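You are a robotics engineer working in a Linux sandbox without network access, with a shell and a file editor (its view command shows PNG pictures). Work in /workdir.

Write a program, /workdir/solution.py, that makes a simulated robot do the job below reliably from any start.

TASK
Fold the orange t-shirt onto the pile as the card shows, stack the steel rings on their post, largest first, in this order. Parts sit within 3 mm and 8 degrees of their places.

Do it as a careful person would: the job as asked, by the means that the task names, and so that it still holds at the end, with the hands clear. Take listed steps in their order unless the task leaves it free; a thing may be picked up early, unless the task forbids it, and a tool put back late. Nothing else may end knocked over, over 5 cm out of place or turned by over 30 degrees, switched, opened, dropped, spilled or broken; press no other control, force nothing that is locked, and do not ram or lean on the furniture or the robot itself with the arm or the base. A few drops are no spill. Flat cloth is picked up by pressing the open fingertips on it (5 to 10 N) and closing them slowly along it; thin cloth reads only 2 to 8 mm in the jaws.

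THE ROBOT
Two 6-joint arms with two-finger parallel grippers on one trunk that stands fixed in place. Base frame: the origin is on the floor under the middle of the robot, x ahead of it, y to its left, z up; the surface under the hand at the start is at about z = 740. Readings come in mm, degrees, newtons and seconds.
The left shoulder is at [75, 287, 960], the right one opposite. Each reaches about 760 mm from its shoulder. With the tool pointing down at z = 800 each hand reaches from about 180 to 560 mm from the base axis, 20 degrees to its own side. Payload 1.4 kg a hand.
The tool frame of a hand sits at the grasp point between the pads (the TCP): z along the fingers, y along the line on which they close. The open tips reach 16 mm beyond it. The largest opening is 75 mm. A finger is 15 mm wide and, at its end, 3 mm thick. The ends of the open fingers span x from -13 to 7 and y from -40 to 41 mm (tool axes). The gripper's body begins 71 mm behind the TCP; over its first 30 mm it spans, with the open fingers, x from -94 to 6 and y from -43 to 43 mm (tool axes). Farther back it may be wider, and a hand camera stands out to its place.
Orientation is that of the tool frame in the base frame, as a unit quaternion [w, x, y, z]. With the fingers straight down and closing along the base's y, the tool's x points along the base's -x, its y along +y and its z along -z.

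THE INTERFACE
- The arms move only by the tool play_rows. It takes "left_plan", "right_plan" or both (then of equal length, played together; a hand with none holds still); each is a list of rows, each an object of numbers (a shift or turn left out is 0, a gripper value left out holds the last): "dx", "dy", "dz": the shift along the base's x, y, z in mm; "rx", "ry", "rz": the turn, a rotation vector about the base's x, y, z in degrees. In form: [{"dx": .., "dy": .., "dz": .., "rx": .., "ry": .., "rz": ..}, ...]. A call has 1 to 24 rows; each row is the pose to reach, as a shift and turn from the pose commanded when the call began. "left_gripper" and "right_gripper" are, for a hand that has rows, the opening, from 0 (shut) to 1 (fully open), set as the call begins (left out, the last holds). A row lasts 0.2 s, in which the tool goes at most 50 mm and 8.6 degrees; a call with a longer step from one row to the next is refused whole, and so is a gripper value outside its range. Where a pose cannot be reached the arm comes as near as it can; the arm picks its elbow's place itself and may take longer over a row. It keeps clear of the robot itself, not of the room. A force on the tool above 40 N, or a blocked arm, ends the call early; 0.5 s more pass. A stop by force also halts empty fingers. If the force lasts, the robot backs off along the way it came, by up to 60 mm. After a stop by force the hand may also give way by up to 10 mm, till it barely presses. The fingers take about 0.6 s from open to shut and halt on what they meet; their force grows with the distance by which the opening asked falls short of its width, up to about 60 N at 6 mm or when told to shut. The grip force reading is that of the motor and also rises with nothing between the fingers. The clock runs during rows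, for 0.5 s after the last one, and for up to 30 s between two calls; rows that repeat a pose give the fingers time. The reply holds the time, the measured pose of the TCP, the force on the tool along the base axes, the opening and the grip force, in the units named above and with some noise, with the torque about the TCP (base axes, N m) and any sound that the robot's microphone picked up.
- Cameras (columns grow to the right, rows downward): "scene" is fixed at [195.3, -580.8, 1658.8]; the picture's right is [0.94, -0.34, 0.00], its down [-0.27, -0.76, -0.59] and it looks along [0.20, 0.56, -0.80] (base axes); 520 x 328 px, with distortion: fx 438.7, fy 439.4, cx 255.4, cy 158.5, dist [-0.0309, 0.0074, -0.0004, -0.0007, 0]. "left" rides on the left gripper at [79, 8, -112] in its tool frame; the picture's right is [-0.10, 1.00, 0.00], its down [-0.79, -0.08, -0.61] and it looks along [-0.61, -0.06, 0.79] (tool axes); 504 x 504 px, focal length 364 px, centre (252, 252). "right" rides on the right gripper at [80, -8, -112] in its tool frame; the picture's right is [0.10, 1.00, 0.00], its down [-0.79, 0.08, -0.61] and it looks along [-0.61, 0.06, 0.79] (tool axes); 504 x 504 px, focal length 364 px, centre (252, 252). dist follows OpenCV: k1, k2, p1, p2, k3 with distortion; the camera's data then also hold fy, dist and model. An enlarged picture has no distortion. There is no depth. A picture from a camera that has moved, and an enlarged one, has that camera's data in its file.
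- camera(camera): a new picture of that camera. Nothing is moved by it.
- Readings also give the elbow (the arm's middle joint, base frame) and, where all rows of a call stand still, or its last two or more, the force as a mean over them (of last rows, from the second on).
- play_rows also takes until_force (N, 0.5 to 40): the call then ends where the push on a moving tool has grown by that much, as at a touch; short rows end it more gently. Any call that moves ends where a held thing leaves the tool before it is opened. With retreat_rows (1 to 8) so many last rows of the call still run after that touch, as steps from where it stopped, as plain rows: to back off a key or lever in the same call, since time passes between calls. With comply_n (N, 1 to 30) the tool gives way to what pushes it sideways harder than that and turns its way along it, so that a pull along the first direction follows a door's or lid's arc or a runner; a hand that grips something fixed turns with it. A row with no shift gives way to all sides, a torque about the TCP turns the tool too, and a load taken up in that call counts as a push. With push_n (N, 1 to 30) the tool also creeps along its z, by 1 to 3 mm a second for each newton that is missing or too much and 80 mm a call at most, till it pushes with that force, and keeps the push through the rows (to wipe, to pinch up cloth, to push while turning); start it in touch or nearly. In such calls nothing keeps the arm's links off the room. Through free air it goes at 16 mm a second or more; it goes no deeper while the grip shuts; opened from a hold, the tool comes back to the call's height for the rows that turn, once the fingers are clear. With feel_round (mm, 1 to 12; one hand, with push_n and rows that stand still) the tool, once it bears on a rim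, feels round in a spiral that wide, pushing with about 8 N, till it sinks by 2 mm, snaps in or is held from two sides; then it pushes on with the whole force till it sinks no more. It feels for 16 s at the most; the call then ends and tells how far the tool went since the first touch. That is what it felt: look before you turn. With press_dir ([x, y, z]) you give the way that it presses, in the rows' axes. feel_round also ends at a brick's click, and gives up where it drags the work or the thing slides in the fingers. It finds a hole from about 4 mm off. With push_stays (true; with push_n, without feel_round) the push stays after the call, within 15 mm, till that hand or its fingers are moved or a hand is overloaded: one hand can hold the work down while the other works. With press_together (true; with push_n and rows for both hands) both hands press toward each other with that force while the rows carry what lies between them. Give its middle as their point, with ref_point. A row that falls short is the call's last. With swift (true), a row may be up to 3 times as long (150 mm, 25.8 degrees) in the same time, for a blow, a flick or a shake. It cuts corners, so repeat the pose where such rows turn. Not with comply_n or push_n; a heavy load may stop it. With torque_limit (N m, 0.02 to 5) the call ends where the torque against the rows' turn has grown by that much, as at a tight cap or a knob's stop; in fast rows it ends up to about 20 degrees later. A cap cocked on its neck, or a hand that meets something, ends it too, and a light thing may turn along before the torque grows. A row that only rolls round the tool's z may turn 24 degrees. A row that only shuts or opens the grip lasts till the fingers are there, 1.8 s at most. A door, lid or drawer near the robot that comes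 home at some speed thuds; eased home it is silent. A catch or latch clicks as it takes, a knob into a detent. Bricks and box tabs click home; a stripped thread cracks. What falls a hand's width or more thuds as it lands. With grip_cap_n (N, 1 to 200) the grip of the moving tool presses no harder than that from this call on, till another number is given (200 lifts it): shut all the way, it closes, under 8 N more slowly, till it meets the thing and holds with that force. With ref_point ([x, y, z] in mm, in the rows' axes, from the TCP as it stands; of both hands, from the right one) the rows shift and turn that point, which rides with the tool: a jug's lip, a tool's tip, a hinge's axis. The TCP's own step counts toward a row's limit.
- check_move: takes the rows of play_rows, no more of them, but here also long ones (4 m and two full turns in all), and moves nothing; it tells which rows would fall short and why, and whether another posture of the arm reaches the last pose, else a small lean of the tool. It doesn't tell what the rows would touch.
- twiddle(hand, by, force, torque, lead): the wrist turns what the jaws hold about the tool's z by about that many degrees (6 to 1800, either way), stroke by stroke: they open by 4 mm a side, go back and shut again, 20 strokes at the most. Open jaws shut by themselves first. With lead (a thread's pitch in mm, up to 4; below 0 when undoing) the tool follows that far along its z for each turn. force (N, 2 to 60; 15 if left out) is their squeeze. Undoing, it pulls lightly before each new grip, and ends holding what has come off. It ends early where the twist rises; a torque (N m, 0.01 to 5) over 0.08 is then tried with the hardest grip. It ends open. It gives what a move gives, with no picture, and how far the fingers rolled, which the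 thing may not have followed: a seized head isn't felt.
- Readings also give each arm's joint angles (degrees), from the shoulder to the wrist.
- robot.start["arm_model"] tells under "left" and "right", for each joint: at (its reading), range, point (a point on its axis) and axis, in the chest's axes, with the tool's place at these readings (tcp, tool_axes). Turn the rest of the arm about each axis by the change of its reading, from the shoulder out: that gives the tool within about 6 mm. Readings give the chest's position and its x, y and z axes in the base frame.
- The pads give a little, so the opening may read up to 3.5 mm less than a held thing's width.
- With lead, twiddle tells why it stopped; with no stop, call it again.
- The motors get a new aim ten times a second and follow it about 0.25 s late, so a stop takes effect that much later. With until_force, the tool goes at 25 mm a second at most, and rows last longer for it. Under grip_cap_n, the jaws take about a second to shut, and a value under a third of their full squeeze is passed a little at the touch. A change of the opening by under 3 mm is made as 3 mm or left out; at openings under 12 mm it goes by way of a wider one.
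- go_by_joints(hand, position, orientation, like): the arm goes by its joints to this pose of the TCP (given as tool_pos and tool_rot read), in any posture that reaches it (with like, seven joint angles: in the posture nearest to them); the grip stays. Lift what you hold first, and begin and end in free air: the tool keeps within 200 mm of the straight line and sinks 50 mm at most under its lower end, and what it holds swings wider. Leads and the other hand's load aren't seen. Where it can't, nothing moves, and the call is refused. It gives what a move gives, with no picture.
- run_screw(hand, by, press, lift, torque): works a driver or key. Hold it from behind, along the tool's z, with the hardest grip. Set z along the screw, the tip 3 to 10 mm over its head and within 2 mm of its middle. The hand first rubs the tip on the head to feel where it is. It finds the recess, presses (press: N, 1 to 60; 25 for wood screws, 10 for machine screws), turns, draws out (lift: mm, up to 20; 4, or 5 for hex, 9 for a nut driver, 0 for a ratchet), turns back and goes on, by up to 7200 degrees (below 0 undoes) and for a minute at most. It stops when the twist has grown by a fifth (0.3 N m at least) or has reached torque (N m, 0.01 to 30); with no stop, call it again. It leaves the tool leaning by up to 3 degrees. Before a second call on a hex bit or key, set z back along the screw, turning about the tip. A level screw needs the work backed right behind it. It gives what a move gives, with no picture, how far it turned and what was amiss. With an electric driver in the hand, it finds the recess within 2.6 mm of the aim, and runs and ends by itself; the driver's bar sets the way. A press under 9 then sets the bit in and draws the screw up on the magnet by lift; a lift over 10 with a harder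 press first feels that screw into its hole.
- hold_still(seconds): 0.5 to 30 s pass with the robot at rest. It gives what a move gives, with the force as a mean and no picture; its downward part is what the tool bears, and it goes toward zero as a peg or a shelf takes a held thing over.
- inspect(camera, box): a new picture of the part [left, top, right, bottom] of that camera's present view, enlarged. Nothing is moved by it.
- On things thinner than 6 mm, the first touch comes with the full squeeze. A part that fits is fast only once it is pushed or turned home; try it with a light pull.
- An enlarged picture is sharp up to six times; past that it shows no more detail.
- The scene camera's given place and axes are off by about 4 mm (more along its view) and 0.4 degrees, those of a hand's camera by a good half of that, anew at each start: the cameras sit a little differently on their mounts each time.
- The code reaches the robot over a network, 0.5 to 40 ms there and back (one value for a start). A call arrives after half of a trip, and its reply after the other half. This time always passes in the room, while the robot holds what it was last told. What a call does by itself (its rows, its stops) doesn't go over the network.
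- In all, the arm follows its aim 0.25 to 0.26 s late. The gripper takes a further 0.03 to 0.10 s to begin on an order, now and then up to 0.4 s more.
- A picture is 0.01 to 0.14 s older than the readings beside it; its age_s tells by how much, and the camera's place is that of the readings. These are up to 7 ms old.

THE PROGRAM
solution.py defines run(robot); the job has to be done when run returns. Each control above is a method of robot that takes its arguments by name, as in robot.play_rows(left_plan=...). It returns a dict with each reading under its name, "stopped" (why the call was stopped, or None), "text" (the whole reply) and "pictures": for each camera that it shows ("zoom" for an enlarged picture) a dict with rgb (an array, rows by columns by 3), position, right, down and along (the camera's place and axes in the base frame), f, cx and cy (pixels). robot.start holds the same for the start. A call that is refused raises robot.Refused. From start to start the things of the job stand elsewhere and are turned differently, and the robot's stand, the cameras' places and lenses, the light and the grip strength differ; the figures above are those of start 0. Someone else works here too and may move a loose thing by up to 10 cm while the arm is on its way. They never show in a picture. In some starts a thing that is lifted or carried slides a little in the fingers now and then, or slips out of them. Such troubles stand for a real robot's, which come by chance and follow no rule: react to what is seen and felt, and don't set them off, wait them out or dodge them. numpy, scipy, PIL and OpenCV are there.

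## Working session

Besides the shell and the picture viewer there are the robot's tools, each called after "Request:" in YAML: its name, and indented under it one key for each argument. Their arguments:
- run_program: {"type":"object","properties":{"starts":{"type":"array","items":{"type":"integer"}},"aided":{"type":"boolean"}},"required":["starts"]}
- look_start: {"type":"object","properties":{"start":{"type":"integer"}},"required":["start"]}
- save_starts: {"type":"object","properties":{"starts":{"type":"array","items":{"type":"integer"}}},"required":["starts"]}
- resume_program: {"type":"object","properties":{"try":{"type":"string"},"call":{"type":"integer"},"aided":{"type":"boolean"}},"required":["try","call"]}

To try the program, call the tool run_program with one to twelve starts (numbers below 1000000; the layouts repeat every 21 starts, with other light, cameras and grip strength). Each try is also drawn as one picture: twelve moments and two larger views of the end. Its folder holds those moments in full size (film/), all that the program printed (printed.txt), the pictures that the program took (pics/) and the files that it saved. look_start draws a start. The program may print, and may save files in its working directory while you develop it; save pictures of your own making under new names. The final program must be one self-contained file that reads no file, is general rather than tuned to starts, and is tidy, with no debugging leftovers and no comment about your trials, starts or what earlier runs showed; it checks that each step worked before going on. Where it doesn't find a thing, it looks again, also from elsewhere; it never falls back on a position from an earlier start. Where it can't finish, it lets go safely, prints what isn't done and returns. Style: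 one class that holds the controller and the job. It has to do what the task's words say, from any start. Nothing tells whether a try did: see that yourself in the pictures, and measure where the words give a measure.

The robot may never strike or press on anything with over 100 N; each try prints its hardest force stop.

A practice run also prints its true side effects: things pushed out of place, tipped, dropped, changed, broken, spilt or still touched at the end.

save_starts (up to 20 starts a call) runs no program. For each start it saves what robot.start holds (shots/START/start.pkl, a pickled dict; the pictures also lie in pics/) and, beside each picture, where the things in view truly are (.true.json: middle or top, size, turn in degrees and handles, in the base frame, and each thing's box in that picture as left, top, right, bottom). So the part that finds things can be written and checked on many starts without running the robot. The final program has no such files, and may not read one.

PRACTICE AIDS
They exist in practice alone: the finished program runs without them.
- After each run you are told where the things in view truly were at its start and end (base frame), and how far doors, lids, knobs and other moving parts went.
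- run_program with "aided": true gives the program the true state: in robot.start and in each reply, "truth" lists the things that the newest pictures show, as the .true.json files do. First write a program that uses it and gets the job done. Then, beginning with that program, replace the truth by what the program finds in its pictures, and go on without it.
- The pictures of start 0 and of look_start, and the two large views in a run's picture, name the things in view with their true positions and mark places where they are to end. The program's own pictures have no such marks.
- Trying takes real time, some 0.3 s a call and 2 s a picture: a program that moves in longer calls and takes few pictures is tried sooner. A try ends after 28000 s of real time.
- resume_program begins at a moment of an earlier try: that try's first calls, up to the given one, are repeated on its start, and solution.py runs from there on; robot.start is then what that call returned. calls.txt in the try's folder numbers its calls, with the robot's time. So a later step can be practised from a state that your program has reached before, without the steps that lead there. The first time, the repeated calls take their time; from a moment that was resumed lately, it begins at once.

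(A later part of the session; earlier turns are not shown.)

```bash
cd /workdir; cat src/00_head.py; cat src/35_fold.py
```

```text
"""Folds the t-shirt onto the pile, then stacks the rings on their post."""
import cv2
import numpy as np
from scipy.optimize import least_squares
from scipy.spatial.transform import Rotation

HANDS = ('left', 'right')
SIDE = {'left': 1, 'right': -1}
JOINTS = [0, 1, 3, 4, 5, 6]
ROW = ('dx', 'dy', 'dz', 'rx', 'ry', 'rz')
TABLE = 740.0
OPEN = 75.0
TIP = np.array([-3.0, 0.0, 16.0])
TCP = FREE = np.zeros(3)
UP = np.array([0.0, 0.0, 1.0])
STIFFNESS = np.array([1400, 1400, 1400, 170, 170, 170])
SLIDING = 0.4
EVEN = (1.0, 1.0, 2.0)
LEVEL = (2.5, 0.6, 2.0)

HALF_SHIRT = np.array([[0, 0], [0, 166.5], [265, 166.5], [249, 205], [343, 257], [411, 144],
                       [438, 68], [450, 54], [440, 36], [435, 18], [434, 0]])
SHIRT = np.vstack([HALF_SHIRT, (HALF_SHIRT * [1, -1])[-2:0:-1]])
LENGTH, CUFF, SLANT = 450.0, np.array([296.0, 231.0]), 29.0
STRIP = np.array([440.0, 180.0])
BOX = np.array([[-0.5, -0.5], [-0.5, 0.5], [0.5, 0.5], [0.5, -0.5]])
PILE, PILE_TOP, PRINT_BACK = np.array([220.0, 180.0]), TABLE + 42, 12.0

RINGS = (58.0, 49.0, 40.0, 31.0)
HOLE, THICK = 12.0, 12.0
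PLATE, PLATE_TOP, POST = 63.6, TABLE + 8, 64.3
TALL, CARRY = TABLE + 80, TABLE + 120
LEANS = (0, 14, 22, 30, 38, 46, 52)
CLOSE_UP = (85, 0, 420, 335)
VIEWPOINTS = [(400, -80), (400, -260)], [(430, -170), (370, 0), (380, -330)]


def vec(*values):
    return np.array(values, float)


def unit(v):
    return np.asarray(v, float) / np.linalg.norm(v)


def turn(degrees):
    """Rotation matrix of a rotation vector given in degrees."""
    return cv2.Rodrigues(np.radians(np.asarray(degrees, float)))[0]


def turn_of(matrix):
    return np.degrees(Rotation.from_matrix(matrix).as_rotvec())


def attitude(yaw, tilt=0.0, pitch=0.0):
    """Tool pointing down, pitched about its closing line, tilted along it, then yawed."""
    return turn([0, 0, yaw]) @ turn([tilt, 0, 0]) @ turn([0, -pitch, 0]) @ np.diag([-1.0, 1, -1])


def heading(v):
    return np.degrees(np.arctan2(v[1], v[0]))


def flat(v):
    return vec(v[0], v[1], 0)


def apart(a, b):
    """Distance as seen from above."""
    return np.linalg.norm(a[..., :2] - b[..., :2], axis=-1)


class Job:
    def __init__(self, robot):
        self.robot = robot
        self.state = dict(robot.start)
        chest = vec(*robot.start['chest position'])
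        self.arms = {}
        for hand in HANDS:
            m = robot.start['arm_model'][hand]
            self.arms[hand] = dict(
                at=np.array(m['at'])[JOINTS], range=np.array(m['range'], float)[JOINTS],
                points=np.array(m['point'])[JOINTS] + chest,
                axes=np.array([unit(m['axis'][i]) for i in JOINTS]), tcp=m['tcp'] + chest,
                rot=Rotation.from_matrix(np.array(m['tool_axes']).T).as_matrix())
        self.sent = {hand: self.joints(hand) for hand in HANDS}
        self.goal = {hand: self.joints(hand) for hand in HANDS}
        self.lag = {hand: vec(0.38, 1.1, 0.55, 1.0, 0.85, 0.85) for hand in HANDS}
        self.load = {hand: FREE for hand in HANDS}
        self.drag = {hand: 0.0 for hand in HANDS}
        self.loose, self.missed, self.adrift, self.taken_at = [], [], set(), {}
        self.bend, self.drift = 52, FREE
        self.cast = {}
        for camera, picture in robot.start['pictures'].items():
            red, _, blue = cv2.split(np.asarray(picture['rgb'], np.float32))
            self.cast[camera] = np.median(((red - blue) / (red + 10))[blue >= np.percentile(blue, 80)])
        self.skew = self.shirt = self.pile = self.perch = self.plate = self.post = None

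    # ---------------------------------------------------------- folding

    def overview(self, y):
        """A picture of the table's left side from high up, with the left hand's camera."""
        self.travel({'left': (vec(375, y, 1045), turn([0, -10, 0]) @ attitude(90, 0, -27))}, 0, hold=1, point=TCP)
        self.settle(['left'], 4, 1)
        return self.corrected(self.look('left'), *self.skew)

    def scene(self):
        rows, columns = self.robot.start['pictures']['scene']['rgb'].shape[:2]
        return self.look('scene', (0, 0, columns, rows))

    def find_shirt(self):
        """Finds the spread shirt, and from its known shape how the left camera truly sits."""
        self.travel({hand: (vec(200, 520 * SIDE[hand], 1000), attitude(50 * SIDE[hand])) for hand in HANDS}, 0)
        scene = self.scene()
        rough, score = self.locate(scene, SHIRT, TABLE + 3)
        for y in (rough[1] / 2 + 125 if score > 0.3 else 250, 200, 300):
            self.skew = np.zeros((2, 3))
            view = self.overview(y)
            pose, score = self.locate(view, SHIRT, TABLE + 3)
            if score < 0.4:
                continue
            views = [view, scene] if apart(pose, rough) < 60 else [view]
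            self.shirt, self.skew = self.fit_outline(views, SHIRT, TABLE + 3, [pose, rough])
            left, right = self.cuff(1), self.cuff(-1)
            if left is not None and right is not None and abs(apart(left, right) - 2 * CUFF[1]) < 30:
                pose = self.ahead(vec(*(left + right)[:2] / 2, heading(left - right) - 90), -CUFF[0])
                self.shirt, self.skew = self.fit_outline([view], SHIRT, TABLE + 3, [self.shirt], known=pose)
                return right
            self.rise('left')
        raise RuntimeError('the spread shirt was not found')

    def over(self, place):
        """A picture of the pile from high up, with the right hand's camera."""
        self.park('left')
        self.travel({'right': (flat(place) + (-10, -85, 1010), turn([0, -10, 0]) @ attitude(-90, 0, -33))},
                    0, hold=1, point=TCP)
        return self.look('right')

    def find_pile(self):
        """Finds the pile by its print, and notes the place from which it is seen well."""
        for y in (-175, -265, -85, -175):
            self.perch = self.print_in(self.over(vec(290, y)), PILE_TOP)
            seen = None if self.perch is None else self.print_in(self.over(self.perch), PILE_TOP)
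            if seen is not None:
                self.pile = self.ahead(seen, PRINT_BACK)
                return self.park('right')
        raise RuntimeError('the pile was not found')

    def over_cuff(self, side, share=0.0):
        """The left hand's attitude across a cuff, as it has turned with a share of the fold."""
        return attitude(self.shirt[2] + side * SLANT * (1 - 2 * share))

    def cuff(self, side):
        """Takes the left hand over a cuff, and gives the middle of its edge as seen from there."""
        (origin, axes), rot, spot = self.frame(self.shirt), self.over_cuff(side), CUFF * (1, side)
        place = origin + axes[:, :2] @ spot + side * -17 * rot[:, 1]
        if apart(self.aim('left')[0], place) > 40:
            self.rise('left', TABLE + 85)
            self.travel({'left': (place + 85 * UP, rot)}, 30, give=LEVEL)
        self.move({'left': (place + 26 * UP, rot)}, 30, pace=20, hold=1, give=LEVEL)
        self.settle(['left'], 4, 1)
        return self.fit_part(self.look('left'), SHIRT, self.shirt, spot)

    def follow_shirt(self):
        view = self.overview(self.shirt[1] / 2 + 125)
        self.shirt = self.fit_outline([view], SHIRT, TABLE + 3, [self.shirt], 30)[0]
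        return view

    def measure(self, pose, size, height, aside):
        """Pose and size of the folded shirt that lies about here, and its rim."""
        view = self.overview(pose[1] + aside)
        points = self.ground(view, self.rim(view), TABLE + height)
        points = points[(points[:, 1] > self.pile[1] + 135) & (points[:, 0] < 715) & (points[:, 0] > 140)]
        if len(points) < 200:
            raise RuntimeError('the shirt was lost from sight')
        return *self.fit_box(points, pose[2], size), points

    def pinch(self, hands, width, slide, force, steps):
        """Shuts the jaws, which bear on the cloth, in steps while the hands slide on by so much."""
        starts = {hand: self.aim(hand) for hand in hands}
        for share in np.linspace(0, 1, steps + 1)[1:]:
            self.follow({hand: [(self.at_level(hand, place + slide * share) + (slide[2] / steps - 1) * UP, rot)]
                         for hand, (place, rot) in starts.items()}, width * (1 - share), int(share),
                        give=LEVEL, force=force * (SLIDING * unit(flat(slide)) - UP))
        if max(self.opening(hand) for hand in hands) > 14:
            self.grip(hands, 0, 2)
        self.taken_at.update({hand: self.pose(hand) for hand in hands})
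        return [hand for hand in hands if self.opening(hand) > 1.4]

    def fold_side(self, side, cuff):
        """Pinches a cuff and lays it on the shirt's middle, so that the whole side folds in with it."""
        hand, width, (origin, axes) = 'left', 30, self.frame(self.shirt)
        along, out, level = axes[:, 0], side * axes[:, 1], 29 + 3 * side
        beyond = side * self.over_cuff(side)[:, 1]
        self.touch_down({hand: (cuff - beyond * (2 + width / 2) + 2 * UP, self.over_cuff(side))}, 5, LEVEL)
        if not self.pinch([hand], width, -beyond * width / 2, 5, 2):
            self.let_go([hand], FREE, width)
            return False
        start = cuff - beyond * (2 + width)
        ahead, aside = CUFF - (2 + width) * vec(beyond @ along, beyond @ out)
        end, path = origin + (ahead + 8) * along + (STRIP[1] + 15 - aside) * out, []
        for share in np.linspace(0, 1, 16)[1:]:
            rise, way = np.sin(np.pi * share), (1 - np.cos(np.pi * share)) / 2
            path.append((start + (end - start) * way - 20 * rise ** 2 * along
                         + (2 + (level - 2) * way + 47 * rise) * UP, self.over_cuff(side, share)))
        self.follow({hand: path}, give=LEVEL)
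        held = self.opening(hand) > 0.8
        self.let_go([hand], -50 * side * self.over_cuff(side, 1)[:, 1] + 6 * UP, 26)
        return held

    def let_go(self, hands, sweep, width):
        """Opens the jaws, smooths down what they held with a sweep of the fingertips, and lifts them."""
        self.grip(hands, width)
        ways = [sweep * share for share in np.linspace(0, 1, int(np.linalg.norm(sweep) / 14) + 2)[1:]]
        ways += [sweep + height * UP for height in (6, 22, 45, 75)]
        self.follow({hand: [(self.aim(hand)[0] + way, self.aim(hand)[1]) for way in ways] for hand in hands},
                    give=(1.2, 1.2, 2))

    def shove(self, hand, yaw, start, end, spin=0.0, force=8):
        """Slides and spins the cloth under a hand's open fingertips."""
        self.travel({hand: (start + 90 * UP, attitude(yaw))}, OPEN, give=LEVEL)
        self.move({hand: (start + 45 * UP, attitude(yaw))}, pace=25, give=LEVEL)
        self.touch_down({hand: (start + 5 * UP, attitude(yaw))}, force, LEVEL)
        count = int(max(abs(spin) / 8, apart(start, end) / 14)) + 1
        path = [(self.at_level(hand, start + (end - start) * share) - UP, attitude(yaw + spin * share))
                for share in np.linspace(0, 1, count + 1)[1:]]
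        drag = SLIDING * flat(end - start) / max(apart(start, end), abs(spin) * 0.65, 1)
        self.follow({hand: path}, hold=1, give=LEVEL, force=force * (drag - UP))
        self.move({hand: (flat(self.pose(hand)[0]) + (start[2] + 90) * UP, None)}, pace=30, give=LEVEL)

    def slide(self, start, end, spin=0.0, force=8):
        """Shoves the shirt on the table with the left hand."""
        yaw = (self.bearing('left', start) + self.bearing('left', end) - spin) / 2
        self.shove('left', yaw if abs(spin) > 45 else max(yaw - 70, -90 - spin / 2), start, end, spin, force)

    def pair(self, pose, ahead, height, spread, tilt=0.0, pitch=29.0):
        """Poses for both hands side by side, their jaws closing along a frame's x."""
        origin, axes = self.frame(pose)
        return {hand: (origin + axes @ place, axes @ turn([0, lean, 0]) @ attitude(-90 * SIDE[hand], 0, back))
                for hand, *place, lean, back in zip(HANDS, *np.broadcast_arrays(ahead, spread, height, tilt, pitch))}

    def carry(self, pairs, **options):
        """Takes both hands through their poses; after a stop they go on beyond the nearest one."""
        for _ in range(3):
            if self.follow({hand: [pair[hand] for pair in pairs] for hand in HANDS}, give=LEVEL, **options):
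                break
            nearest = np.argmin([np.linalg.norm(pair['left'][0] - self.pose('left')[0]) for pair in pairs])
            pairs = pairs[min(nearest + 2, len(pairs) - 1):]

    def check_hold(self):
        if min(self.opening(hand) for hand in HANDS) < 0.8:
            raise RuntimeError('the shirt has slipped out of the fingers')

    def corner(self, hand, edge, half, inset, level, facing=1):
        """Where this hand should hold the end of a cloth that lies about at a frame: along and across it."""
        view, (origin, axes), flip = self.look(hand), self.frame(edge), vec(facing, SIDE[hand])
        along, across = np.arange(-55, 125), np.arange(half + 55, half - 80, -1)
        points = np.dstack(np.meshgrid(along * flip[0], across * flip[1], level + 4, indexing='ij'))
        pixels = self.project(view, origin + points @ axes.T)
        cloth = (self.sample(self.cloth(view), pixels) > 0.5) & self.in_sight(dict(view, on_hand=False), pixels)
        if not 0.1 < cloth.mean() < 0.9:
            return vec(0, half - inset) * flip
        cloth[-1], cloth[:, -1] = True, True
        ends, sides = along[cloth.argmax(0)], across[cloth.argmax(1)]
        end = np.clip(np.percentile(ends[:-1], 20), -55, 55)
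        side = max(np.median(sides[abs(along - end - 48) < 18]) - inset, across[-12])
        return vec(min(np.median(ends[abs(across - side) < 10]), end + 25), side) * flip

    def take_edge(self, edge, half, inset, width, tilt, inside, force, slide, hands=HANDS):
        """Takes an end of the cloth near its corners; the outer finger of each hand, tilted down, gathers it.

        Gives for each hand where it holds the cloth, along and across, and at what level it has met the table."""
        spots, held = {hand: vec(0, SIDE[hand] * (half - inset), 4) for hand in HANDS}, {}
        cos, sin = np.cos(np.radians(tilt)), np.sin(np.radians(tilt))

        def poses(height):
            ends, sides, levels = np.transpose(list(spots.values()))
            both = self.pair(edge, ends + inside + width / 2 * cos, levels + height + width / 2 * sin, sides, -tilt)
            return {hand: both[hand] for hand in hands}

        for hand, target in poses(91).items():
            self.travel({hand: target}, width, give=LEVEL)
        for _ in range(3):
            self.move(poses(34), width, pace=20, hold=1, give=LEVEL)
            self.settle(hands, 4, 1)
            for hand in hands:
                spots[hand][:2] = self.corner(hand, edge, half, inset, spots[hand][2])
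            for last in (False, True):
                done, astray = self.touch_down(poses(0), force, LEVEL), 0
                for hand in hands if done else ():
                    tip = self.pose(hand)[0]
                    spots[hand][2] = np.clip(tip[2] - TABLE - width / 2 * sin - 2, -6, 16)
                    if not last:
                        spots[hand][1] = self.corner(hand, edge, half, inset, spots[hand][2])[1]
                        astray = max(astray, abs(spots[hand][1] - self.local(edge, tip)[1]))
                if last or done and astray < 8:
                    break
                self.move(poses(36), pace=12, hold=1, give=LEVEL)
            way = self.frame(edge)[1] @ vec(cos, 0, -0.6 * sin) * slide * width
            for hand in self.pinch(hands, width, way, force, int(width / 16)):
                held[hand] = vec(*self.local(edge, self.pose(hand)[0]), spots[hand][2])
            hands, width = [hand for hand in hands if hand not in held], min(width + 6, OPEN)
            if not hands:
                return held
            self.grip(hands, width)
            self.move_by(hands, 30 * UP, pace=15, hold=1, give=LEVEL)
        raise RuntimeError('the shirt could not be pinched')

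    def fold_hem(self, hem, half):
        """Lifts the hem, which draws the collar within reach, and lays it on the shoulders."""
        held, lift, start = self.take_edge(hem, half, 25, 38, 3, -2, 4, 0.28), 280, 46
        ends, sides, levels = np.transpose([held[hand] for hand in HANDS])
        spread = sides + (2, -2)
        self.carry([self.pair(hem, ends + (start - ends) * share, levels + 3 + lift * share, spread, -25 * share)
                    for share in np.linspace(0, 1, 11)[1:]])
        shoulders, leaf, lean = LENGTH - 196, 154, -10
        end = shoulders - 92 + vec(7, -7)
        spine = end - leaf
        path = [self.pair(hem, start + (spine - start) * share, levels + lift + (leaf - lift) * share, spread, -25)
                for share in (0.25, 0.5, 0.75, 1)]
        path += [self.pair(hem, spine + leaf * np.sin(angle), levels + 22 + (leaf - 22) * np.cos(angle) ** 1.5,
                           spread, -25 + (lean + 25) * angle / 1.3) for angle in np.linspace(0, 0.9, 8)[1:]]
        self.carry(path + [self.pair(hem, end - 30, levels + 62, spread, lean)], hold=1)
        self.check_hold()
        ends, sides = np.transpose([self.corner(hand, self.ahead(hem, shoulders), half, 25, level, -1)
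                                    for hand, level in zip(HANDS, levels)])
        spread = sides.mean() + vec(0.5, -0.5) * np.clip(np.ptp(sides), np.ptp(spread) - 2, np.ptp(spread) + 6)
        ends = end + ends.mean() + np.clip(ends - ends.mean(), -4, 4)
        self.carry([self.pair(hem, ends - back, levels + height, spread, lean)
                    for back, height in ((20, 54), (10, 44), (3, 35), (0, 27))])
        self.let_go(HANDS, 44 * self.frame(hem)[1][:, 0] + 16 * UP, 26)

    def pitches(self):
        """How far the hands lean apart over the pile: the farther right it lies, the more the left one does."""
        return vec(*(np.interp(self.pile[1], (-230, -130), span) for span in ((42, 30), (19, 29))))

    def over_pile(self, ahead, height, spread, tilt=0.0):
        """Poses for both hands at a height over the pile."""
        return self.pair(self.pile, ahead, PILE_TOP - TABLE + height, spread, tilt, self.pitches())

    def near_pile(self, yaw):
        """The pile's pose as the right hand's camera shows it from straight above, with the fingertips close by."""
        rot = attitude(self.pile[2] + yaw, 0, -24)
        place = flat(self.ahead(self.pile, -PRINT_BACK)) + PILE_TOP * UP - 22 * unit(flat(rot[:, 0]))
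        self.travel({'right': (place + 80 * UP, rot)}, OPEN)
        self.move({'right': (place + 24 * UP, rot)}, pace=20, hold=1)
        seen = self.print_in(dict(self.look('right'), on_hand=False), PILE_TOP)
        self.rise('right', PILE_TOP + 90)
        return None if seen is None else self.ahead(seen, PRINT_BACK)

    def sight_pile(self):
        """Finds the pile from close by, from two sides."""
        for _ in range(2):
            seen = [self.near_pile(yaw) for yaw in (0, 90)]
            if all(pose is not None for pose in seen):
                self.pile = vec(*np.mean(seen, 0)[:2], np.mean(seen + [self.pile], 0)[2])
                return
            self.find_pile()

    def left_behind(self, hand, edge):
        """Whether cloth still lies on the table where this hand has lifted an end of it."""
        view, (origin, axes) = self.look(hand), self.frame(edge)
        under = np.dstack(np.meshgrid(np.arange(-26, -3, 2), SIDE[hand] * np.arange(-16, 18, 2), 5))
        points = origin + (under + (*self.local(edge, self.pose(hand)[0]), 0)) @ axes.T
        return self.sample(self.cloth(view), self.project(view, points)).mean() > 0.25

    def take_collar(self, collar, half, inside):
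        """Lifts the shoulders with the hem pinched to them. A hand that has only one of them bites again."""
        held, hands, inside = {}, HANDS, vec(inside, inside)
        for tried in range(3):
            held.update(self.take_edge(collar, half, 32, OPEN, 12 + 3 * tried, inside, 6, 0.5, hands))
            ends, sides, levels = np.transpose([held[hand] for hand in HANDS])
            self.carry([self.pair(collar, ends + 7 * k, levels + 6 + 22 * k, sides + (2, -2), -10) for k in (1, 2, 3)],
                       hold=1)
            hem_alone = np.array([self.left_behind(hand, collar) for hand in HANDS])
            thin = np.array([self.opening(hand) < (5.4, 5, 1)[tried] for hand in HANDS])
            hands = [hand for hand, again in zip(HANDS, hem_alone | thin) if again]
            if not hands:
                return ends + 21, sides + (2, -2)
            inside += np.where(hem_alone, -inside / 2, 16 * thin)
            self.carry([self.pair(collar, ends + 8 * hem_alone + 4 * k, levels + 14 + 18 * k, sides, -10)
                        for k in (2, 1, 0)])
            self.let_go(hands, FREE, 30)
        raise RuntimeError('the folded shirt could not be picked up')

    def hang_up(self, collar, length, half):
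        """Lifts the packet by its shoulders, holding it the farther in the more its hem falls short of them.

        Gives where it hangs, how far apart the hands are, and how much of its length lies above their grip."""
        inside = np.clip(2 * length - 447, 12, 34)
        ends, spread = self.take_collar(collar, half, inside)
        lift, ahead = length + 31 - OPEN - inside, 112
        self.carry([self.pair(collar, ends + (ahead - ends) * share, 76 + lift * share, spread, -10 - 10 * share)
                    for share in np.linspace(0, 1, 11)[1:]])
        return self.ahead(collar, ahead), spread - spread.mean(), OPEN + inside

    def turn_over(self, collar, length, half):
        """Hangs the packet over the pile's near edge and draws it forward, which brings its front up."""
        here, spread, flap = self.hang_up(collar, length, half)
        spread += np.interp(self.pile[1], (-210, -175), (0, -6))
        near, end, top, low = -132, np.clip(length / 2 - flap - 5, 6, 24), length - flap + 21, 26
        there = self.ahead(self.pile, near)
        self.carry([self.pair(here + (there - here) * share, 0, top + 86, spread, -20 + 14 * share,
                              29 + (self.pitches() - 29) * share)
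                    for share in (1 - np.cos(np.linspace(0, np.pi, 19)[1:])) / 2], hold=3)
        self.check_hold()
        path = [self.over_pile(near, top + 44 * rest, spread, 3 - 9 * rest) for rest in (0.7, 0.4, 0.15, 0)]
        path += [self.over_pile(end + (near - end) * rest ** 2, low + (top - low) * rest, spread, 28 - 25 * rest)
                 for rest in np.linspace(1, 0, 19)[1:]]
        self.carry(path)
        self.grip(HANDS, 36)
        self.carry([self.over_pile(end + (120 - end) * share, low - 8 * min(2 * share, 1), spread,
                                   28 - 14 * min(1.6 * share, 1)) for share in np.linspace(0, 1, 9)[1:]])
        self.let_go(HANDS, FREE, 36)

    def over_packet(self, ahead, height, aside=0):
        """The right hand's pose at a height over the pile, with its open fingers side by side and trailing."""
        origin, axes = self.frame(self.pile)
        return origin + axes @ (ahead, aside, PILE_TOP - TABLE + height), attitude(self.pile[2], 0, -15)

    def pat(self, ahead, aside=0):
        """Presses the packet flat at one place. Gives how high the fingertips were over the pile."""
        self.travel({'right': self.over_packet(ahead, 60, aside)}, OPEN, give=LEVEL)
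        self.touch_down({'right': self.over_packet(ahead, 20, aside)}, 5, LEVEL)
        level = self.pose('right')[0][2] - PILE_TOP
        self.move({'right': self.over_packet(ahead, 60, aside)}, pace=30, give=LEVEL)
        return level

    def stroke(self, level):
        """Strokes the collar down and out."""
        heights = (0, 25, 55, 105, 120), (38, 27, 13, 8, 13)
        path = [self.over_packet(ahead, level + np.interp(ahead, *heights)) for ahead in range(0, 121, 12)]
        self.follow({'right': path + [self.over_packet(120, 60)]}, give=LEVEL)

    def smooth(self):
        self.park('left')
        self.stroke(np.clip(self.pat(-30), 0, 14))
        for place in ((55, 0), (-92, 0), (-65, 36), (-65, -36)):
            self.pat(*place)

    def lies_on_pile(self):
        """Whether a print shows on top, about where the pile's own was and the same way round."""
        for aside in (0, 50):
            seen = self.print_in(self.over(self.pile + (-PRINT_BACK, aside, 0)), PILE_TOP + 20)
            if seen is not None and apart(seen, self.pile) < 70 and abs(seen[2] - self.pile[2]) < 30:
                return True
        return False

    def fold_sides(self):
        cuff = self.find_shirt()
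        for side in (-1, 1):
            for _ in range(4):
                if cuff is not None and self.fold_side(side, cuff):
                    break
                cuff = self.cuff(side)
            else:
                raise RuntimeError('a sleeve could not be folded in')
            if side < 0:
                self.follow_shirt()
            cuff = None

    def fold_up(self):
        """Slides the strip to where both hands reach its hem, and folds it. Gives the packet's pose."""
        strip, size, _ = self.measure(self.ahead(self.shirt, LENGTH / 2), STRIP, 5, 5)
        if size[1] > STRIP[1] + 90:
            raise RuntimeError('the sides have not stayed folded in')
        hem = self.ahead(strip, -size[0] / 2)
        way = vec(235 - hem[0], max(-75, min(140 - hem[1], 0)), 0)
        press = self.frame(self.ahead(hem, 228))[0]
        self.slide(press, press + way)
        strip, size, _ = self.measure(strip + way, STRIP, 5, 5)
        self.fold_hem(self.ahead(strip, -size[0] / 2), size[1] / 2)
        self.park('right')
        packet, size, _ = self.measure(strip, PILE, 10, 35)
        if size[0] > PILE[0] + 90:
            raise RuntimeError('the hem has not stayed folded up')
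        return packet

    def swing_round(self, packet):
        """Spins the packet on the table till its collar faces the robot. Gives that end, its length and half width."""
        place, spin = vec(405, 200, TABLE), -194 - packet[2]
        for _ in range(3):
            self.slide(self.frame(packet)[0], place, spin, 10)
            packet, size, rim = self.measure(flat(place), PILE, 10, 35)
            spin = -1.15 * packet[2]
            if abs(packet[2]) < 12 and abs(packet[0] - 395) < 35:
                break
        ends = np.percentile(self.local(packet, rim)[:, 0], (2, 95)) + (6, 0)
        return self.ahead(packet, ends[0]), ends[1] - ends[0], size[1] / 2

    def fold_shirt(self):
        self.find_pile()
        self.fold_sides()
        packet = self.swing_round(self.fold_up())
        self.sight_pile()
        self.turn_over(*packet)
        self.smooth()
        if not self.lies_on_pile():
            raise RuntimeError('the shirt does not lie print up on the pile')
```

```bash
cd /workdir; cat src/40_rings.py; diff src_037/35_fold.py src/35_fold.py | head -150
```

```text
    # ---------------------------------------------------------- seeing rings

    @staticmethod
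    def ring_edges(centre, size, eye, rot=np.eye(3), count=48):
        """The rim and the hole on a ring's top face, and its lower rim where it faces the eye."""
        toward = (eye - centre) @ rot
        bearing = np.arctan2(toward[..., 1:2], toward[..., :1])
        whole = np.linspace(0, 2 * np.pi, count, endpoint=False)
        angle = bearing + np.r_[whole, whole[::2], np.linspace(-1, 1, count // 4)]
        radius = np.repeat([size / 2, HOLE / 2, size / 2], [count, count // 2, count // 4])
        level = np.repeat([THICK / 2, -THICK / 2], [count + count // 2, count // 4]) + 0 * angle
        points = np.stack([radius * np.cos(angle), radius * np.sin(angle), level], -1)
        tangents = np.stack([-np.sin(angle), np.cos(angle), 0 * angle], -1)
        return centre[..., None, :] + points @ rot.T, tangents @ rot.T

    def fit_ring(self, view, size, guesses, spread):
        """The best of the guessed centres, refined: centre, tilt, and how well it fits."""
        scores = self.evidence(view, self.grain(view), *self.ring_edges(guesses, size, view['eye']))

        def outline(x):
            return self.traced(view, *self.ring_edges(x[:3], size, view['eye'], turn([*x[3:], 0]), 96))

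        x, share = self.snap(self.tones(view), outline, np.r_[guesses[scores.argmax()], 0, 0],
                             spread, (6, 3, 2, 2), 0.03)
        return x[:3], x[3:], share

    @staticmethod
    def blueness(view):
        rgb = cv2.GaussianBlur(view['rgb'], (0, 0), 0.7)
        return (rgb[..., 2] - rgb[..., 0]) / (rgb[..., 2] + rgb[..., 0] + 30)

    def rough_plate(self, view):
        """Centre and turn of the largest blue patch on the table that is about the plate's size."""
        count, labels, stats, _ = cv2.connectedComponentsWithStats(
            cv2.morphologyEx((self.blueness(view) > 0.25).astype(np.uint8), cv2.MORPH_CLOSE, np.ones((5, 5))))
        for i in 1 + np.argsort(-stats[1:, 4]):
            points = self.ground(view, np.argwhere(labels == i)[:, ::-1], PLATE_TOP)[:, :2]
            centre, sides, angle = cv2.minAreaRect(points.astype(np.float32))
            if np.abs(vec(*sides) - PLATE).max() < 12:
                return vec(*centre, PLATE_TOP), angle
        return None

    def fit_plate(self, view, centre, axes, doubt):
        """The post's foot, the plate's axes and how well they fit, all as this camera reads them."""
        run = np.linspace(-0.47, 0.47, 30)[:, None]
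        ways = [turn([0, 0, 90 * k])[:, 0] for k in range(4)]
        points = PLATE * np.vstack([run * way + np.cross(way, UP) / 2 for way in ways])
        tangents = np.repeat(ways, len(run), 0)

        def outline(x):
            rot = turn(x[3:]) @ axes
            return self.traced(view, x[:3] + points @ rot.T, tangents @ rot.T)

        x, share = self.snap(self.blueness(view), outline, np.r_[centre, 0, 0, 0],
                             vec(15, 15, 10, doubt, doubt, 2 * doubt), (36, 16, 6, 3, 2), 0.05, falling=True)
        return x[:3], turn(x[3:]) @ axes, share

    def rings_in(self, view, plate):
        """What looks like a loose ring in a view from above, and the clutter on the table."""
        rgb, places, seen = self.from_above(view, view['rgb'], TABLE + THICK, (300, 790), (-540, 200))
        grain = self.grain(dict(rgb=rgb)) * seen[..., None]
        x, y = np.meshgrid(*[np.arange(-36, 37)] * 2)
        double, radii = 2 * np.arctan2(y, x), np.arange(13, 33)

        def circle(radius):
            band = np.exp(-2 * (np.hypot(x, y) - radius) ** 2)
            return sum(cv2.filter2D(grain[..., k], -1, band * part(double) / band.sum())
                       for k, part in enumerate((np.cos, np.sin)))

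        scores = np.dstack([circle(radius) for radius in radii]) + 0.4 * circle(HOLE / 2)[..., None]
        best, rings = scores.max(2) * (apart(places, plate) > 38), []
        while best.max() > 0.6:
            peak = np.unravel_index(best.argmax(), best.shape)
            size = min(RINGS, key=lambda size: abs(np.log(size / 2 / radii[scores[peak].argmax()])))
            rings.append(dict(centre=places[peak] - UP * THICK / 2, size=size, score=best.max()))
            best[apart(places, places[peak]) < size / 2 + 12] = 0
        return rings, self.clutter(rgb, places, seen, plate, rings)

    @staticmethod
    def clutter(rgb, places, seen, plate, rings):
        """Points on all that isn't bare table, each at the height that it may reach."""
        tone = np.log(cv2.GaussianBlur(rgb, (0, 0), 2) + 10)
        tone -= np.median(tone[seen & (places[..., 0] > 430) & (places[..., 0] < 680)], axis=0)
        odd = ((np.ptp(tone, axis=2) > 0.13) | (tone.mean(2) < -1.0)) & seen
        tops = TALL * cv2.morphologyEx(odd.astype(np.uint8), cv2.MORPH_OPEN, np.ones((9, 9)))
        known = [(ring['centre'], ring['size'] / 2, TABLE + THICK) for ring in rings]
        known += [(plate, 40, PLATE_TOP), (plate, RINGS[0] / 2, PLATE_TOP + 36), (plate, 7, PLATE_TOP + POST)]
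        for centre, radius, _ in known:
            tops[apart(places, centre) < radius + 18] = 0
        for centre, radius, top in known:
            tops[apart(places, centre) < radius] = top
        points = np.dstack([places[..., :2], tops])[::5, ::5].reshape(-1, 3)
        return points[points[:, 2] > 0]

    def survey(self, viewpoints):
        """Looks over the post and the rings with the right hand's camera."""
        self.park('left')
        views = []
        for x, y in viewpoints:
            self.travel({'right': (vec(x, y, 975), attitude(0))}, 0, hold=1)
            view = self.look('right')
            plate = self.rough_plate(view)
            views.append((view, plate))
            self.plate = self.plate or plate
        found = [self.rings_in(view, (plate or self.plate)[0]) for view, plate in views] if self.plate else []
        self.loose = []
        for (view, _), (rings, own) in zip(views, found):
            tall = np.vstack([clutter[clutter[:, 2] == TALL] for _, clutter in found])
            hidden = ~self.in_sight(view, self.project(view, tall * (1, 1, 0) + TABLE * UP))
            clutter = np.vstack([own, tall[hidden]])
            for ring in rings:
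                others = apart(clutter, ring['centre']) > ring['size'] / 2 + 2
                self.loose.append(dict(ring, clutter=clutter[others] - flat(ring['centre'])))

    # --------------------------------------------------------- stacking rings

    def room(self, place, rot, width, clutter):
        """The least gap between the hand, with its fingertips at a place, and what stands around."""
        shell = [(x, side * (width / 2 + 3 + 0.3 * back), 16 - back) for back in np.linspace(0, 87, 8)
                 for x in (7, -3 - 0.45 * back, -13 - 0.93 * back) for side in (1, -1)]
        shell += [(x, y, -71) for x in (-94, -44, 6) for y in (-25, 0, 25)]
        shell += [(x, y, z) for x in (30, 62, 98) for y in (-26, 0, 26) for z in (-95, -130)]
        points = place + (shell - TIP) @ rot.T
        centre, axes = self.frame(self.pile)
        pile = [centre + axes @ (u, v, TALL + 10 - TABLE) for u in np.linspace(-125, 125, 26)
                for v in np.linspace(-105, 105, 22)]
        things = np.vstack([clutter, pile])
        things = things[apart(things, place) < 200]
        gaps = np.maximum(apart(points[:, None], things), points[:, None, 2] - things[:, 2])
        return gaps.min(initial=100)

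    def grasp_for(self, hand, centre, size, clutter, leans=LEANS, bend=48):
        """Room, lean and attitude of the most upright grasp that the hand has room for."""
        place, bearing, best = flat(centre) + (TABLE + 3) * UP, self.bearing(hand, centre), None
        for lean in leans:
            for swing in (0, 20, -20, 40, -40, 60, -60, 80, -80, 100, -100):
                rot = attitude(bearing + swing, 0, lean)
                if self.can_reach(hand, place, rot, bend):
                    grasp = self.room(place, rot, min(size + 22, OPEN), clutter), lean, rot
                    if grasp[0] > 12:
                        return grasp
                    best = grasp if best is None or grasp[0] > best[0] + 2 else best
        return best

    def best_grasp(self, ring):
        """Hand, lean and attitude for taking a ring; the right hand, upright, if it can."""
        clutter, options = ring['clutter'] + flat(ring['centre']), []
        for hand in ('right', 'left'):
            grasp = (self.grasp_for(hand, ring['centre'], ring['size'], clutter)
                     or self.grasp_for(hand, ring['centre'], ring['size'], clutter, LEANS[-2:], 36))
            if grasp:
                options.append((grasp[1] + 10 * (hand == 'left') + 5 * max(12 - grasp[0], 0), hand, *grasp[1:]))
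            if options and options[0][0] < 10:
                break
        if not options:
            raise RuntimeError('a ring lies out of reach')
        return min(options, key=lambda option: option[0])[1:]

    def ring_near(self, hand, size, centre, span):
        """The ring of this size that lies on the table about here, as the hand's camera sees it."""
        steps = np.linspace(-span, span, 2 * span // 3 * 2 + 1)
        guesses = centre + [(x, y, 0) for x in steps for y in steps]
        found, _, share = self.fit_ring(self.look(hand), size, guesses, vec(6, 6, 5, 4, 4))
        return found if share > 0.5 and abs(found[2] - TABLE - THICK / 2) < 26 else None

    def holds(self, hand, size):
        return abs(self.opening(hand) - size + 1.5) < 3.5

    @staticmethod
    def tips_for(centre, lean, rot, height=0):
        """Where the fingertips hold a ring on the table, or the place this high on their way to it."""
        low = flat(centre + rot @ (TIP - (-4 + 0.12 * lean, 0, 12))) + (TABLE + 0.17 * lean) * UP
        return low + rot[:, 2] * height / rot[2, 2]

    def pick_ring(self, ring):
        """Takes a ring off the table, looking at it on the way down. Gives the hand and its lean."""
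        size = ring['size']
        for _ in range(3):
            hand, lean, rot = self.best_grasp(ring)
            self.park('right' if hand == 'left' else 'left')
            self.travel({hand: (self.tips_for(ring['centre'], lean, rot, CARRY - TABLE), rot)},
                        min(size + 22, OPEN), hold=1)
            centre = self.ring_near(hand, size, flat(ring['centre']) + (TABLE + THICK / 2) * UP, 51)
            if centre is None:
                return None
            ring['centre'] = centre
            if self.can_reach(hand, self.tips_for(centre, lean, rot), rot):
                break
        self.move({hand: (self.tips_for(centre, lean, rot, 32), rot)}, pace=25, hold=1)
        self.settle([hand], 5, 1)
        centre = self.ring_near(hand, size, centre, 18)
        if centre is not None:
            self.touch_down({hand: (self.tips_for(centre, lean, rot), rot)}, 2)
            self.grip([hand], 0, 2)
            self.taken_at[hand] = self.pose(hand)
            if not self.holds(hand, size):
                self.grip([hand], min(size + 22, OPEN), 2)
        self.rise(hand)
        return (hand, lean) if self.holds(hand, size) else None

    def bring_near(self, ring, hand, lean):
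        """Puts the held ring down left of the pile, where the right hand can take it upright."""
        size = ring['size']
        tops = [(other['centre'], TABLE + THICK) for other in self.loose if other['size'] != size]
        clutter = np.array([flat(centre) + (x, y, top) for centre, top in tops + [(self.plate[0], TALL)]
                            for x in (-30, 0, 30) for y in (-30, 0, 30)])
        spots = [vec(x, self.pile[1] + y, TABLE + THICK / 2)
                 for x in range(280, 440, 30) for y in range(165, 320, 30)]
        for spot in sorted(spots, key=lambda spot: apart(spot, self.plate[0])):
            if apart(clutter, spot).min() < 60:
                continue
            down = self.grasp_for(hand, spot, size, clutter, [lean])
            up = self.grasp_for('right', spot, size, clutter, [0], 56)
            if down and up and min(down[0], up[0]) > 12:
                break
        else:
            raise RuntimeError('no free place to take a ring afresh')
        place, rot = self.tips_for(spot, lean, down[2]), down[2]
        self.travel({hand: (flat(place) + CARRY * UP, rot)})
        if not self.holds(hand, size):
            return False
        self.move({hand: (place + 25 * UP, rot)}, pace=25)
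        self.touch_down({hand: (place, rot)}, 2)
        self.grip([hand], min(size + 22, OPEN), 2)
        self.rise(hand)
        ring.update(centre=spot, clutter=clutter - flat(spot))
        return True

    def sight_post(self):
        """Finds the post from close by, in the attitude in which the rings will go onto it."""
        foot, angle = self.plate
        for _ in range(2):
            grasps = (self.grasp_for('right', foot, RINGS[0], np.zeros((0, 3)), [0], bend) for bend in (60, 54, 48, 36))
            rot = next(filter(None, grasps), (0, 0, attitude(self.bearing('right', foot))))[2]
            self.travel({'right': (flat(foot) + CARRY * UP, rot)}, OPEN, hold=1)
            foot, angle = self.rough_plate(self.look('right')) or (foot, angle)
        self.move({'right': (foot + (POST + 14) * UP, rot)}, pace=25, hold=1)
        view = self.look('right', CLOSE_UP)
        foot, angle = self.rough_plate(view) or (foot, angle)
        foot, axes, share = self.fit_plate(view, foot, turn([0, 0, angle]), 4)
        self.rise('right')
        self.plate, self.post = ((foot, angle), (foot, axes, rot)) if share > 0.6 else (None, None)

    def sight_hole(self, size):
        """The lower mouth of the held ring's hole in the tool, the way from it to the post's top,
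        and the ring's tilt against the plate. A ring's bevel makes it seem farther off, the smaller it is."""
        view = self.look('right', CLOSE_UP)
        tcp, rot = self.pose('right', point=TCP)
        foot, axes, plate_share = self.fit_plate(view, *self.post[:2], 0.6)
        guesses = tcp + [(x, y, z) for x in range(-22, 12) for y in range(-4, 5) for z in range(0, 26)] @ rot.T
        centre, tilt, ring_share = self.fit_ring(view, size, guesses, vec(4, 4, 4, 5, 5))
        if min(plate_share, ring_share) < 0.4:
            return None
        normal = turn([*tilt, 0])[:, 2]
        mouth = centre - normal * THICK / 2 + 0.095 * (RINGS[0] - size) * unit(view['eye'] - centre)
        level = turn(np.degrees(np.cross(axes[:, 2], UP)))
        self.post = foot, *self.post[1:]
        return ((mouth - tcp) @ rot, level @ (foot + POST * axes[:, 2] - mouth),
                np.degrees(np.cross(normal, axes[:, 2])))

    def line_up(self, size, rot):
        """Brings the held ring's hole just over the post, by sight. Gives the gap that is left."""
        hand, mouth = 'right', vec(-5, 0, 18)
        self.move({hand: (self.post[0] + (POST + 18) * UP, rot)}, pace=20, point=mouth, hold=1)
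        for tried in range(8):
            seen = self.sight_hole(size) if self.holds(hand, size) else None
            if seen is None:
                return None
            mouth, way, tilt = seen[0], seen[1] - self.drift, seen[2]
            if tried and -11 < way[2] and np.hypot(*way[:2]) < 1 + 0.15 * tried:
                return -way[2]
            if not tried and np.linalg.norm(tilt) > 3:
                rot = turn(tilt * min(1, 10 / np.linalg.norm(tilt))) @ rot
            place = self.pose(hand, point=mouth)[0] + way + (6 if tried else 8) * UP
            self.goal[hand] = self.solve(hand, place, rot, self.goal[hand], mouth)
            self.alight([hand])
        return None

    def thread_ring(self, size, seat):
        """Lowers the held ring over the post and leaves it at its seat.

        Where it lands on the post's top instead, the next try allows for the hand's drift on the way down."""
        hand, (foot, _, rot) = 'right', self.post
        self.travel({hand: (flat(foot) + CARRY * UP, rot)})
        for _ in range(4):
            gap = self.line_up(size, rot) if self.holds(hand, size) else None
            if gap is not None:
                self.nudge(hand, -(gap + 18) * UP)
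                seen = self.sight_hole(size) if self.holds(hand, size) else None
                if seen is not None and seen[1][2] > 7 and np.hypot(*seen[1][:2]) < 3.5:
                    self.nudge(hand, flat(seen[1]) - max(POST - seat - seen[1][2], 1) * UP, 8)
                    self.grip([hand], min(size + 16, OPEN), 2)
                elif seen is not None:
                    self.drift = 0.6 * self.drift - 0.4 * np.clip(flat(seen[1]), -4, 4)
            self.rise(hand)
            if not self.holds(hand, size):
                break

    def is_stacked(self, size, seat):
        """Whether a ring of this size lies level on the post at its seat."""
        foot, axes, rot = self.post
        self.move({'right': (foot + (POST + 28) * UP, rot)}, OPEN, hold=1)
        view = self.look('right', CLOSE_UP)
        foot, axes, _ = self.fit_plate(view, foot, axes, 1.5)
        place = foot + (seat + THICK / 2) * axes[:, 2]
        guesses = place + [(x, y, 0) for x in range(-3, 4) for y in range(-3, 4)]
        centre, _, share = self.fit_ring(view, size, guesses, vec(3, 3, 3, 3, 3))
        self.rise('right')
        return share > 0.45 and np.linalg.norm(centre - place) < 6

    def stack_ring(self, size, seat):
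        """Tries to get the likeliest ring of this size onto the post."""
        def promise(ring):
            misses = sum(apart(ring['centre'], place) < 30 for place in self.missed)
            return ring['score'] - 0.3 * misses - 0.7 * (ring['size'] != size)

        likely = [ring for ring in self.loose if abs(ring['size'] - size) < 10 * (len(self.missed) > 1) + 1]
        if not likely:
            self.missed.append(FREE)
            return False
        ring = dict(max(likely, key=promise), size=size)
        self.missed.append(ring['centre'])
        for _ in range(3):
            grasp = self.pick_ring(ring)
            if grasp is None:
                return False
            if grasp == ('right', 0):
                self.thread_ring(size, seat)
                if not self.holds('right', size):
                    return self.is_stacked(size, seat)
            if not self.bring_near(ring, *grasp):
                return False
        return False

    def stack_rings(self):
        self.bend = 35
        for tried in range(4):
            self.survey(VIEWPOINTS[tried % 2])
            if self.plate is not None:
                self.sight_post()
            if self.post is not None:
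                break
        else:
            raise RuntimeError('the post was not found')
        for count, size in enumerate(RINGS):
            self.missed = []
            for tried in range(8):
                if self.stack_ring(size, count * THICK):
                    break
                self.survey(VIEWPOINTS[tried % 2])
            else:
                raise RuntimeError(f'the {size:.0f} mm ring is not on the post')
            self.loose = [ring for ring in self.loose if ring['size'] != size]

    # ---------------------------------------------------------------- the job

    def withdraw(self):
        """Puts back whatever the hands still hold, and takes them clear."""
        laden = {hand: pose for hand, pose in self.taken_at.items()
                 if self.opening(hand) > 1.4 and self.state[hand + '_grip_force'] > 10}
        if laden:
            self.move_by(laden, 50 * UP, pace=25)
            self.travel({hand: (flat(place) + CARRY * UP, rot) for hand, (place, rot) in laden.items()})
            self.move({hand: (place + 25 * UP, rot) for hand, (place, rot) in laden.items()}, pace=25)
            self.touch_down(laden, 2)
            self.grip(laden, OPEN, 2)
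        for hand in HANDS:
            self.rise(hand)
            self.park(hand)

    def run(self):
        steps = {'folding the shirt onto the pile': self.fold_shirt, 'stacking the rings': self.stack_rings}
        try:
            for name, step in list(steps.items()):
                step()
                del steps[name]
        except (RuntimeError, ValueError, self.robot.Refused) as trouble:
            print(f'Not done: {" and ".join(steps)} ({trouble}).')
        self.withdraw()


def run(robot):
    Job(robot).run()
219,220c219,220
<         shoulders, leaf = LENGTH - 196, 154
<         end, lean = shoulders - self.o['short'] + vec(7, -7), -10
---
>         shoulders, leaf, lean = LENGTH - 196, 154, -10
>         end = shoulders - 92 + vec(7, -7)
270c270
<     def take_collar(self, collar, half, bite, inside):
---
>     def take_collar(self, collar, half, inside):
274c274
<             held.update(self.take_edge(collar, half, 32, bite, 12 + 3 * tried, inside, 6, 0.5, hands))
---
>             held.update(self.take_edge(collar, half, 32, OPEN, 12 + 3 * tried, inside, 6, 0.5, hands))
289,295c289,296
<     def turn_over(self, collar, length, half):
<         """Hangs the packet from its shoulders and draws it over the pile's near edge, which brings its front up."""
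<         bite, gap = self.o['bite'], 2 * length - 405
<         inside = np.clip(gap + 33 - bite, 12, 34)
<         ends, spread = self.take_collar(collar, half, bite, inside)
<         hang, start, near, end, low = 248 + gap / 2 - bite - inside, 112, -132, self.o['end'], 26
<         self.carry([self.pair(collar, ends + (start - ends) * share, 76 + (hang - 14) * share, spread, -10 - 10 * share)
---
>     def hang_up(self, collar, length, half):
>         """Lifts the packet by its shoulders, holding it the farther in the more its hem falls short of them.
> 
>         Gives where it hangs, how far apart the hands are, and how much of its length lies above their grip."""
>         inside = np.clip(2 * length - 447, 12, 34)
>         ends, spread = self.take_collar(collar, half, inside)
>         lift, ahead = length + 31 - OPEN - inside, 112
>         self.carry([self.pair(collar, ends + (ahead - ends) * share, 76 + lift * share, spread, -10 - 10 * share)
297,299c298,306
<         spread = spread - spread.mean() + np.interp(self.pile[1], (-210, -175), (0, -6))
<         here, there = self.ahead(collar, start), self.ahead(self.pile, near)
<         self.carry([self.pair(here + (there - here) * share, 0, hang + 62, spread, -20 + 14 * share,
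---
>         return self.ahead(collar, ahead), spread - spread.mean(), OPEN + inside
> 
>     def turn_over(self, collar, length, half):
>         """Hangs the packet over the pile's near edge and draws it forward, which brings its front up."""
>         here, spread, flap = self.hang_up(collar, length, half)
>         spread += np.interp(self.pile[1], (-210, -175), (0, -6))
>         near, end, top, low = -132, np.clip(length / 2 - flap - 5, 6, 24), length - flap + 21, 26
>         there = self.ahead(self.pile, near)
>         self.carry([self.pair(here + (there - here) * share, 0, top + 86, spread, -20 + 14 * share,
303d309
<         top = hang - 24
305c311
<         path += [self.over_pile(end + (near - end) * rest ** 1.4, low + (top - low) * rest ** 1.15, spread, 28 - 25 * rest)
---
>         path += [self.over_pile(end + (near - end) * rest ** 2, low + (top - low) * rest, spread, 28 - 25 * rest)
309,310c315,316
<         self.carry([self.over_pile(end + self.o['sweep'] * share, low - 8 * min(2 * share, 1), spread, 28 - 14 * min(1.6 * share, 1))
<                     for share in np.linspace(0, 1, 9)[1:]])
---
>         self.carry([self.over_pile(end + (120 - end) * share, low - 8 * min(2 * share, 1), spread,
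>                                    28 - 14 * min(1.6 * share, 1)) for share in np.linspace(0, 1, 9)[1:]])
313c319
<     def over_packet(self, ahead, height):
---
>     def over_packet(self, ahead, height, aside=0):
316c322
<         return origin + axes @ (ahead, 0, PILE_TOP - TABLE + height), attitude(self.pile[2], 0, -15)
---
>         return origin + axes @ (ahead, aside, PILE_TOP - TABLE + height), attitude(self.pile[2], 0, -15)
318c324
<     def pat(self, ahead):
---
>     def pat(self, ahead, aside=0):
320,321c326,327
<         self.travel({'right': self.over_packet(ahead, 65)}, OPEN, give=LEVEL)
<         self.touch_down({'right': self.over_packet(ahead, 20)}, 5, LEVEL)
---
>         self.travel({'right': self.over_packet(ahead, 60, aside)}, OPEN, give=LEVEL)
>         self.touch_down({'right': self.over_packet(ahead, 20, aside)}, 5, LEVEL)
323c329
<         self.move({'right': self.over_packet(ahead, 65)}, pace=30, give=LEVEL)
---
>         self.move({'right': self.over_packet(ahead, 60, aside)}, pace=30, give=LEVEL)
328,330c334,336
<         heights = (-15, 15, 60, 115, 130), (32, 20, 11, 7, 13)
<         path = [self.over_packet(ahead, level + np.interp(ahead, *heights)) for ahead in range(-15, 131, 12)]
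<         self.follow({'right': path + [self.over_packet(130, 65)]}, give=LEVEL)
---
>         heights = (0, 25, 55, 105, 120), (38, 27, 13, 8, 13)
>         path = [self.over_packet(ahead, level + np.interp(ahead, *heights)) for ahead in range(0, 121, 12)]
>         self.follow({'right': path + [self.over_packet(120, 60)]}, give=LEVEL)
334,336c340,342
<         self.stroke(np.clip(self.pat(-25), 0, 14))
<         self.pat(65)
<         self.pat(-88)
---
>         self.stroke(np.clip(self.pat(-30), 0, 14))
>         for place in ((55, 0), (-92, 0), (-65, 36), (-65, -36)):
>             self.pat(*place)
```

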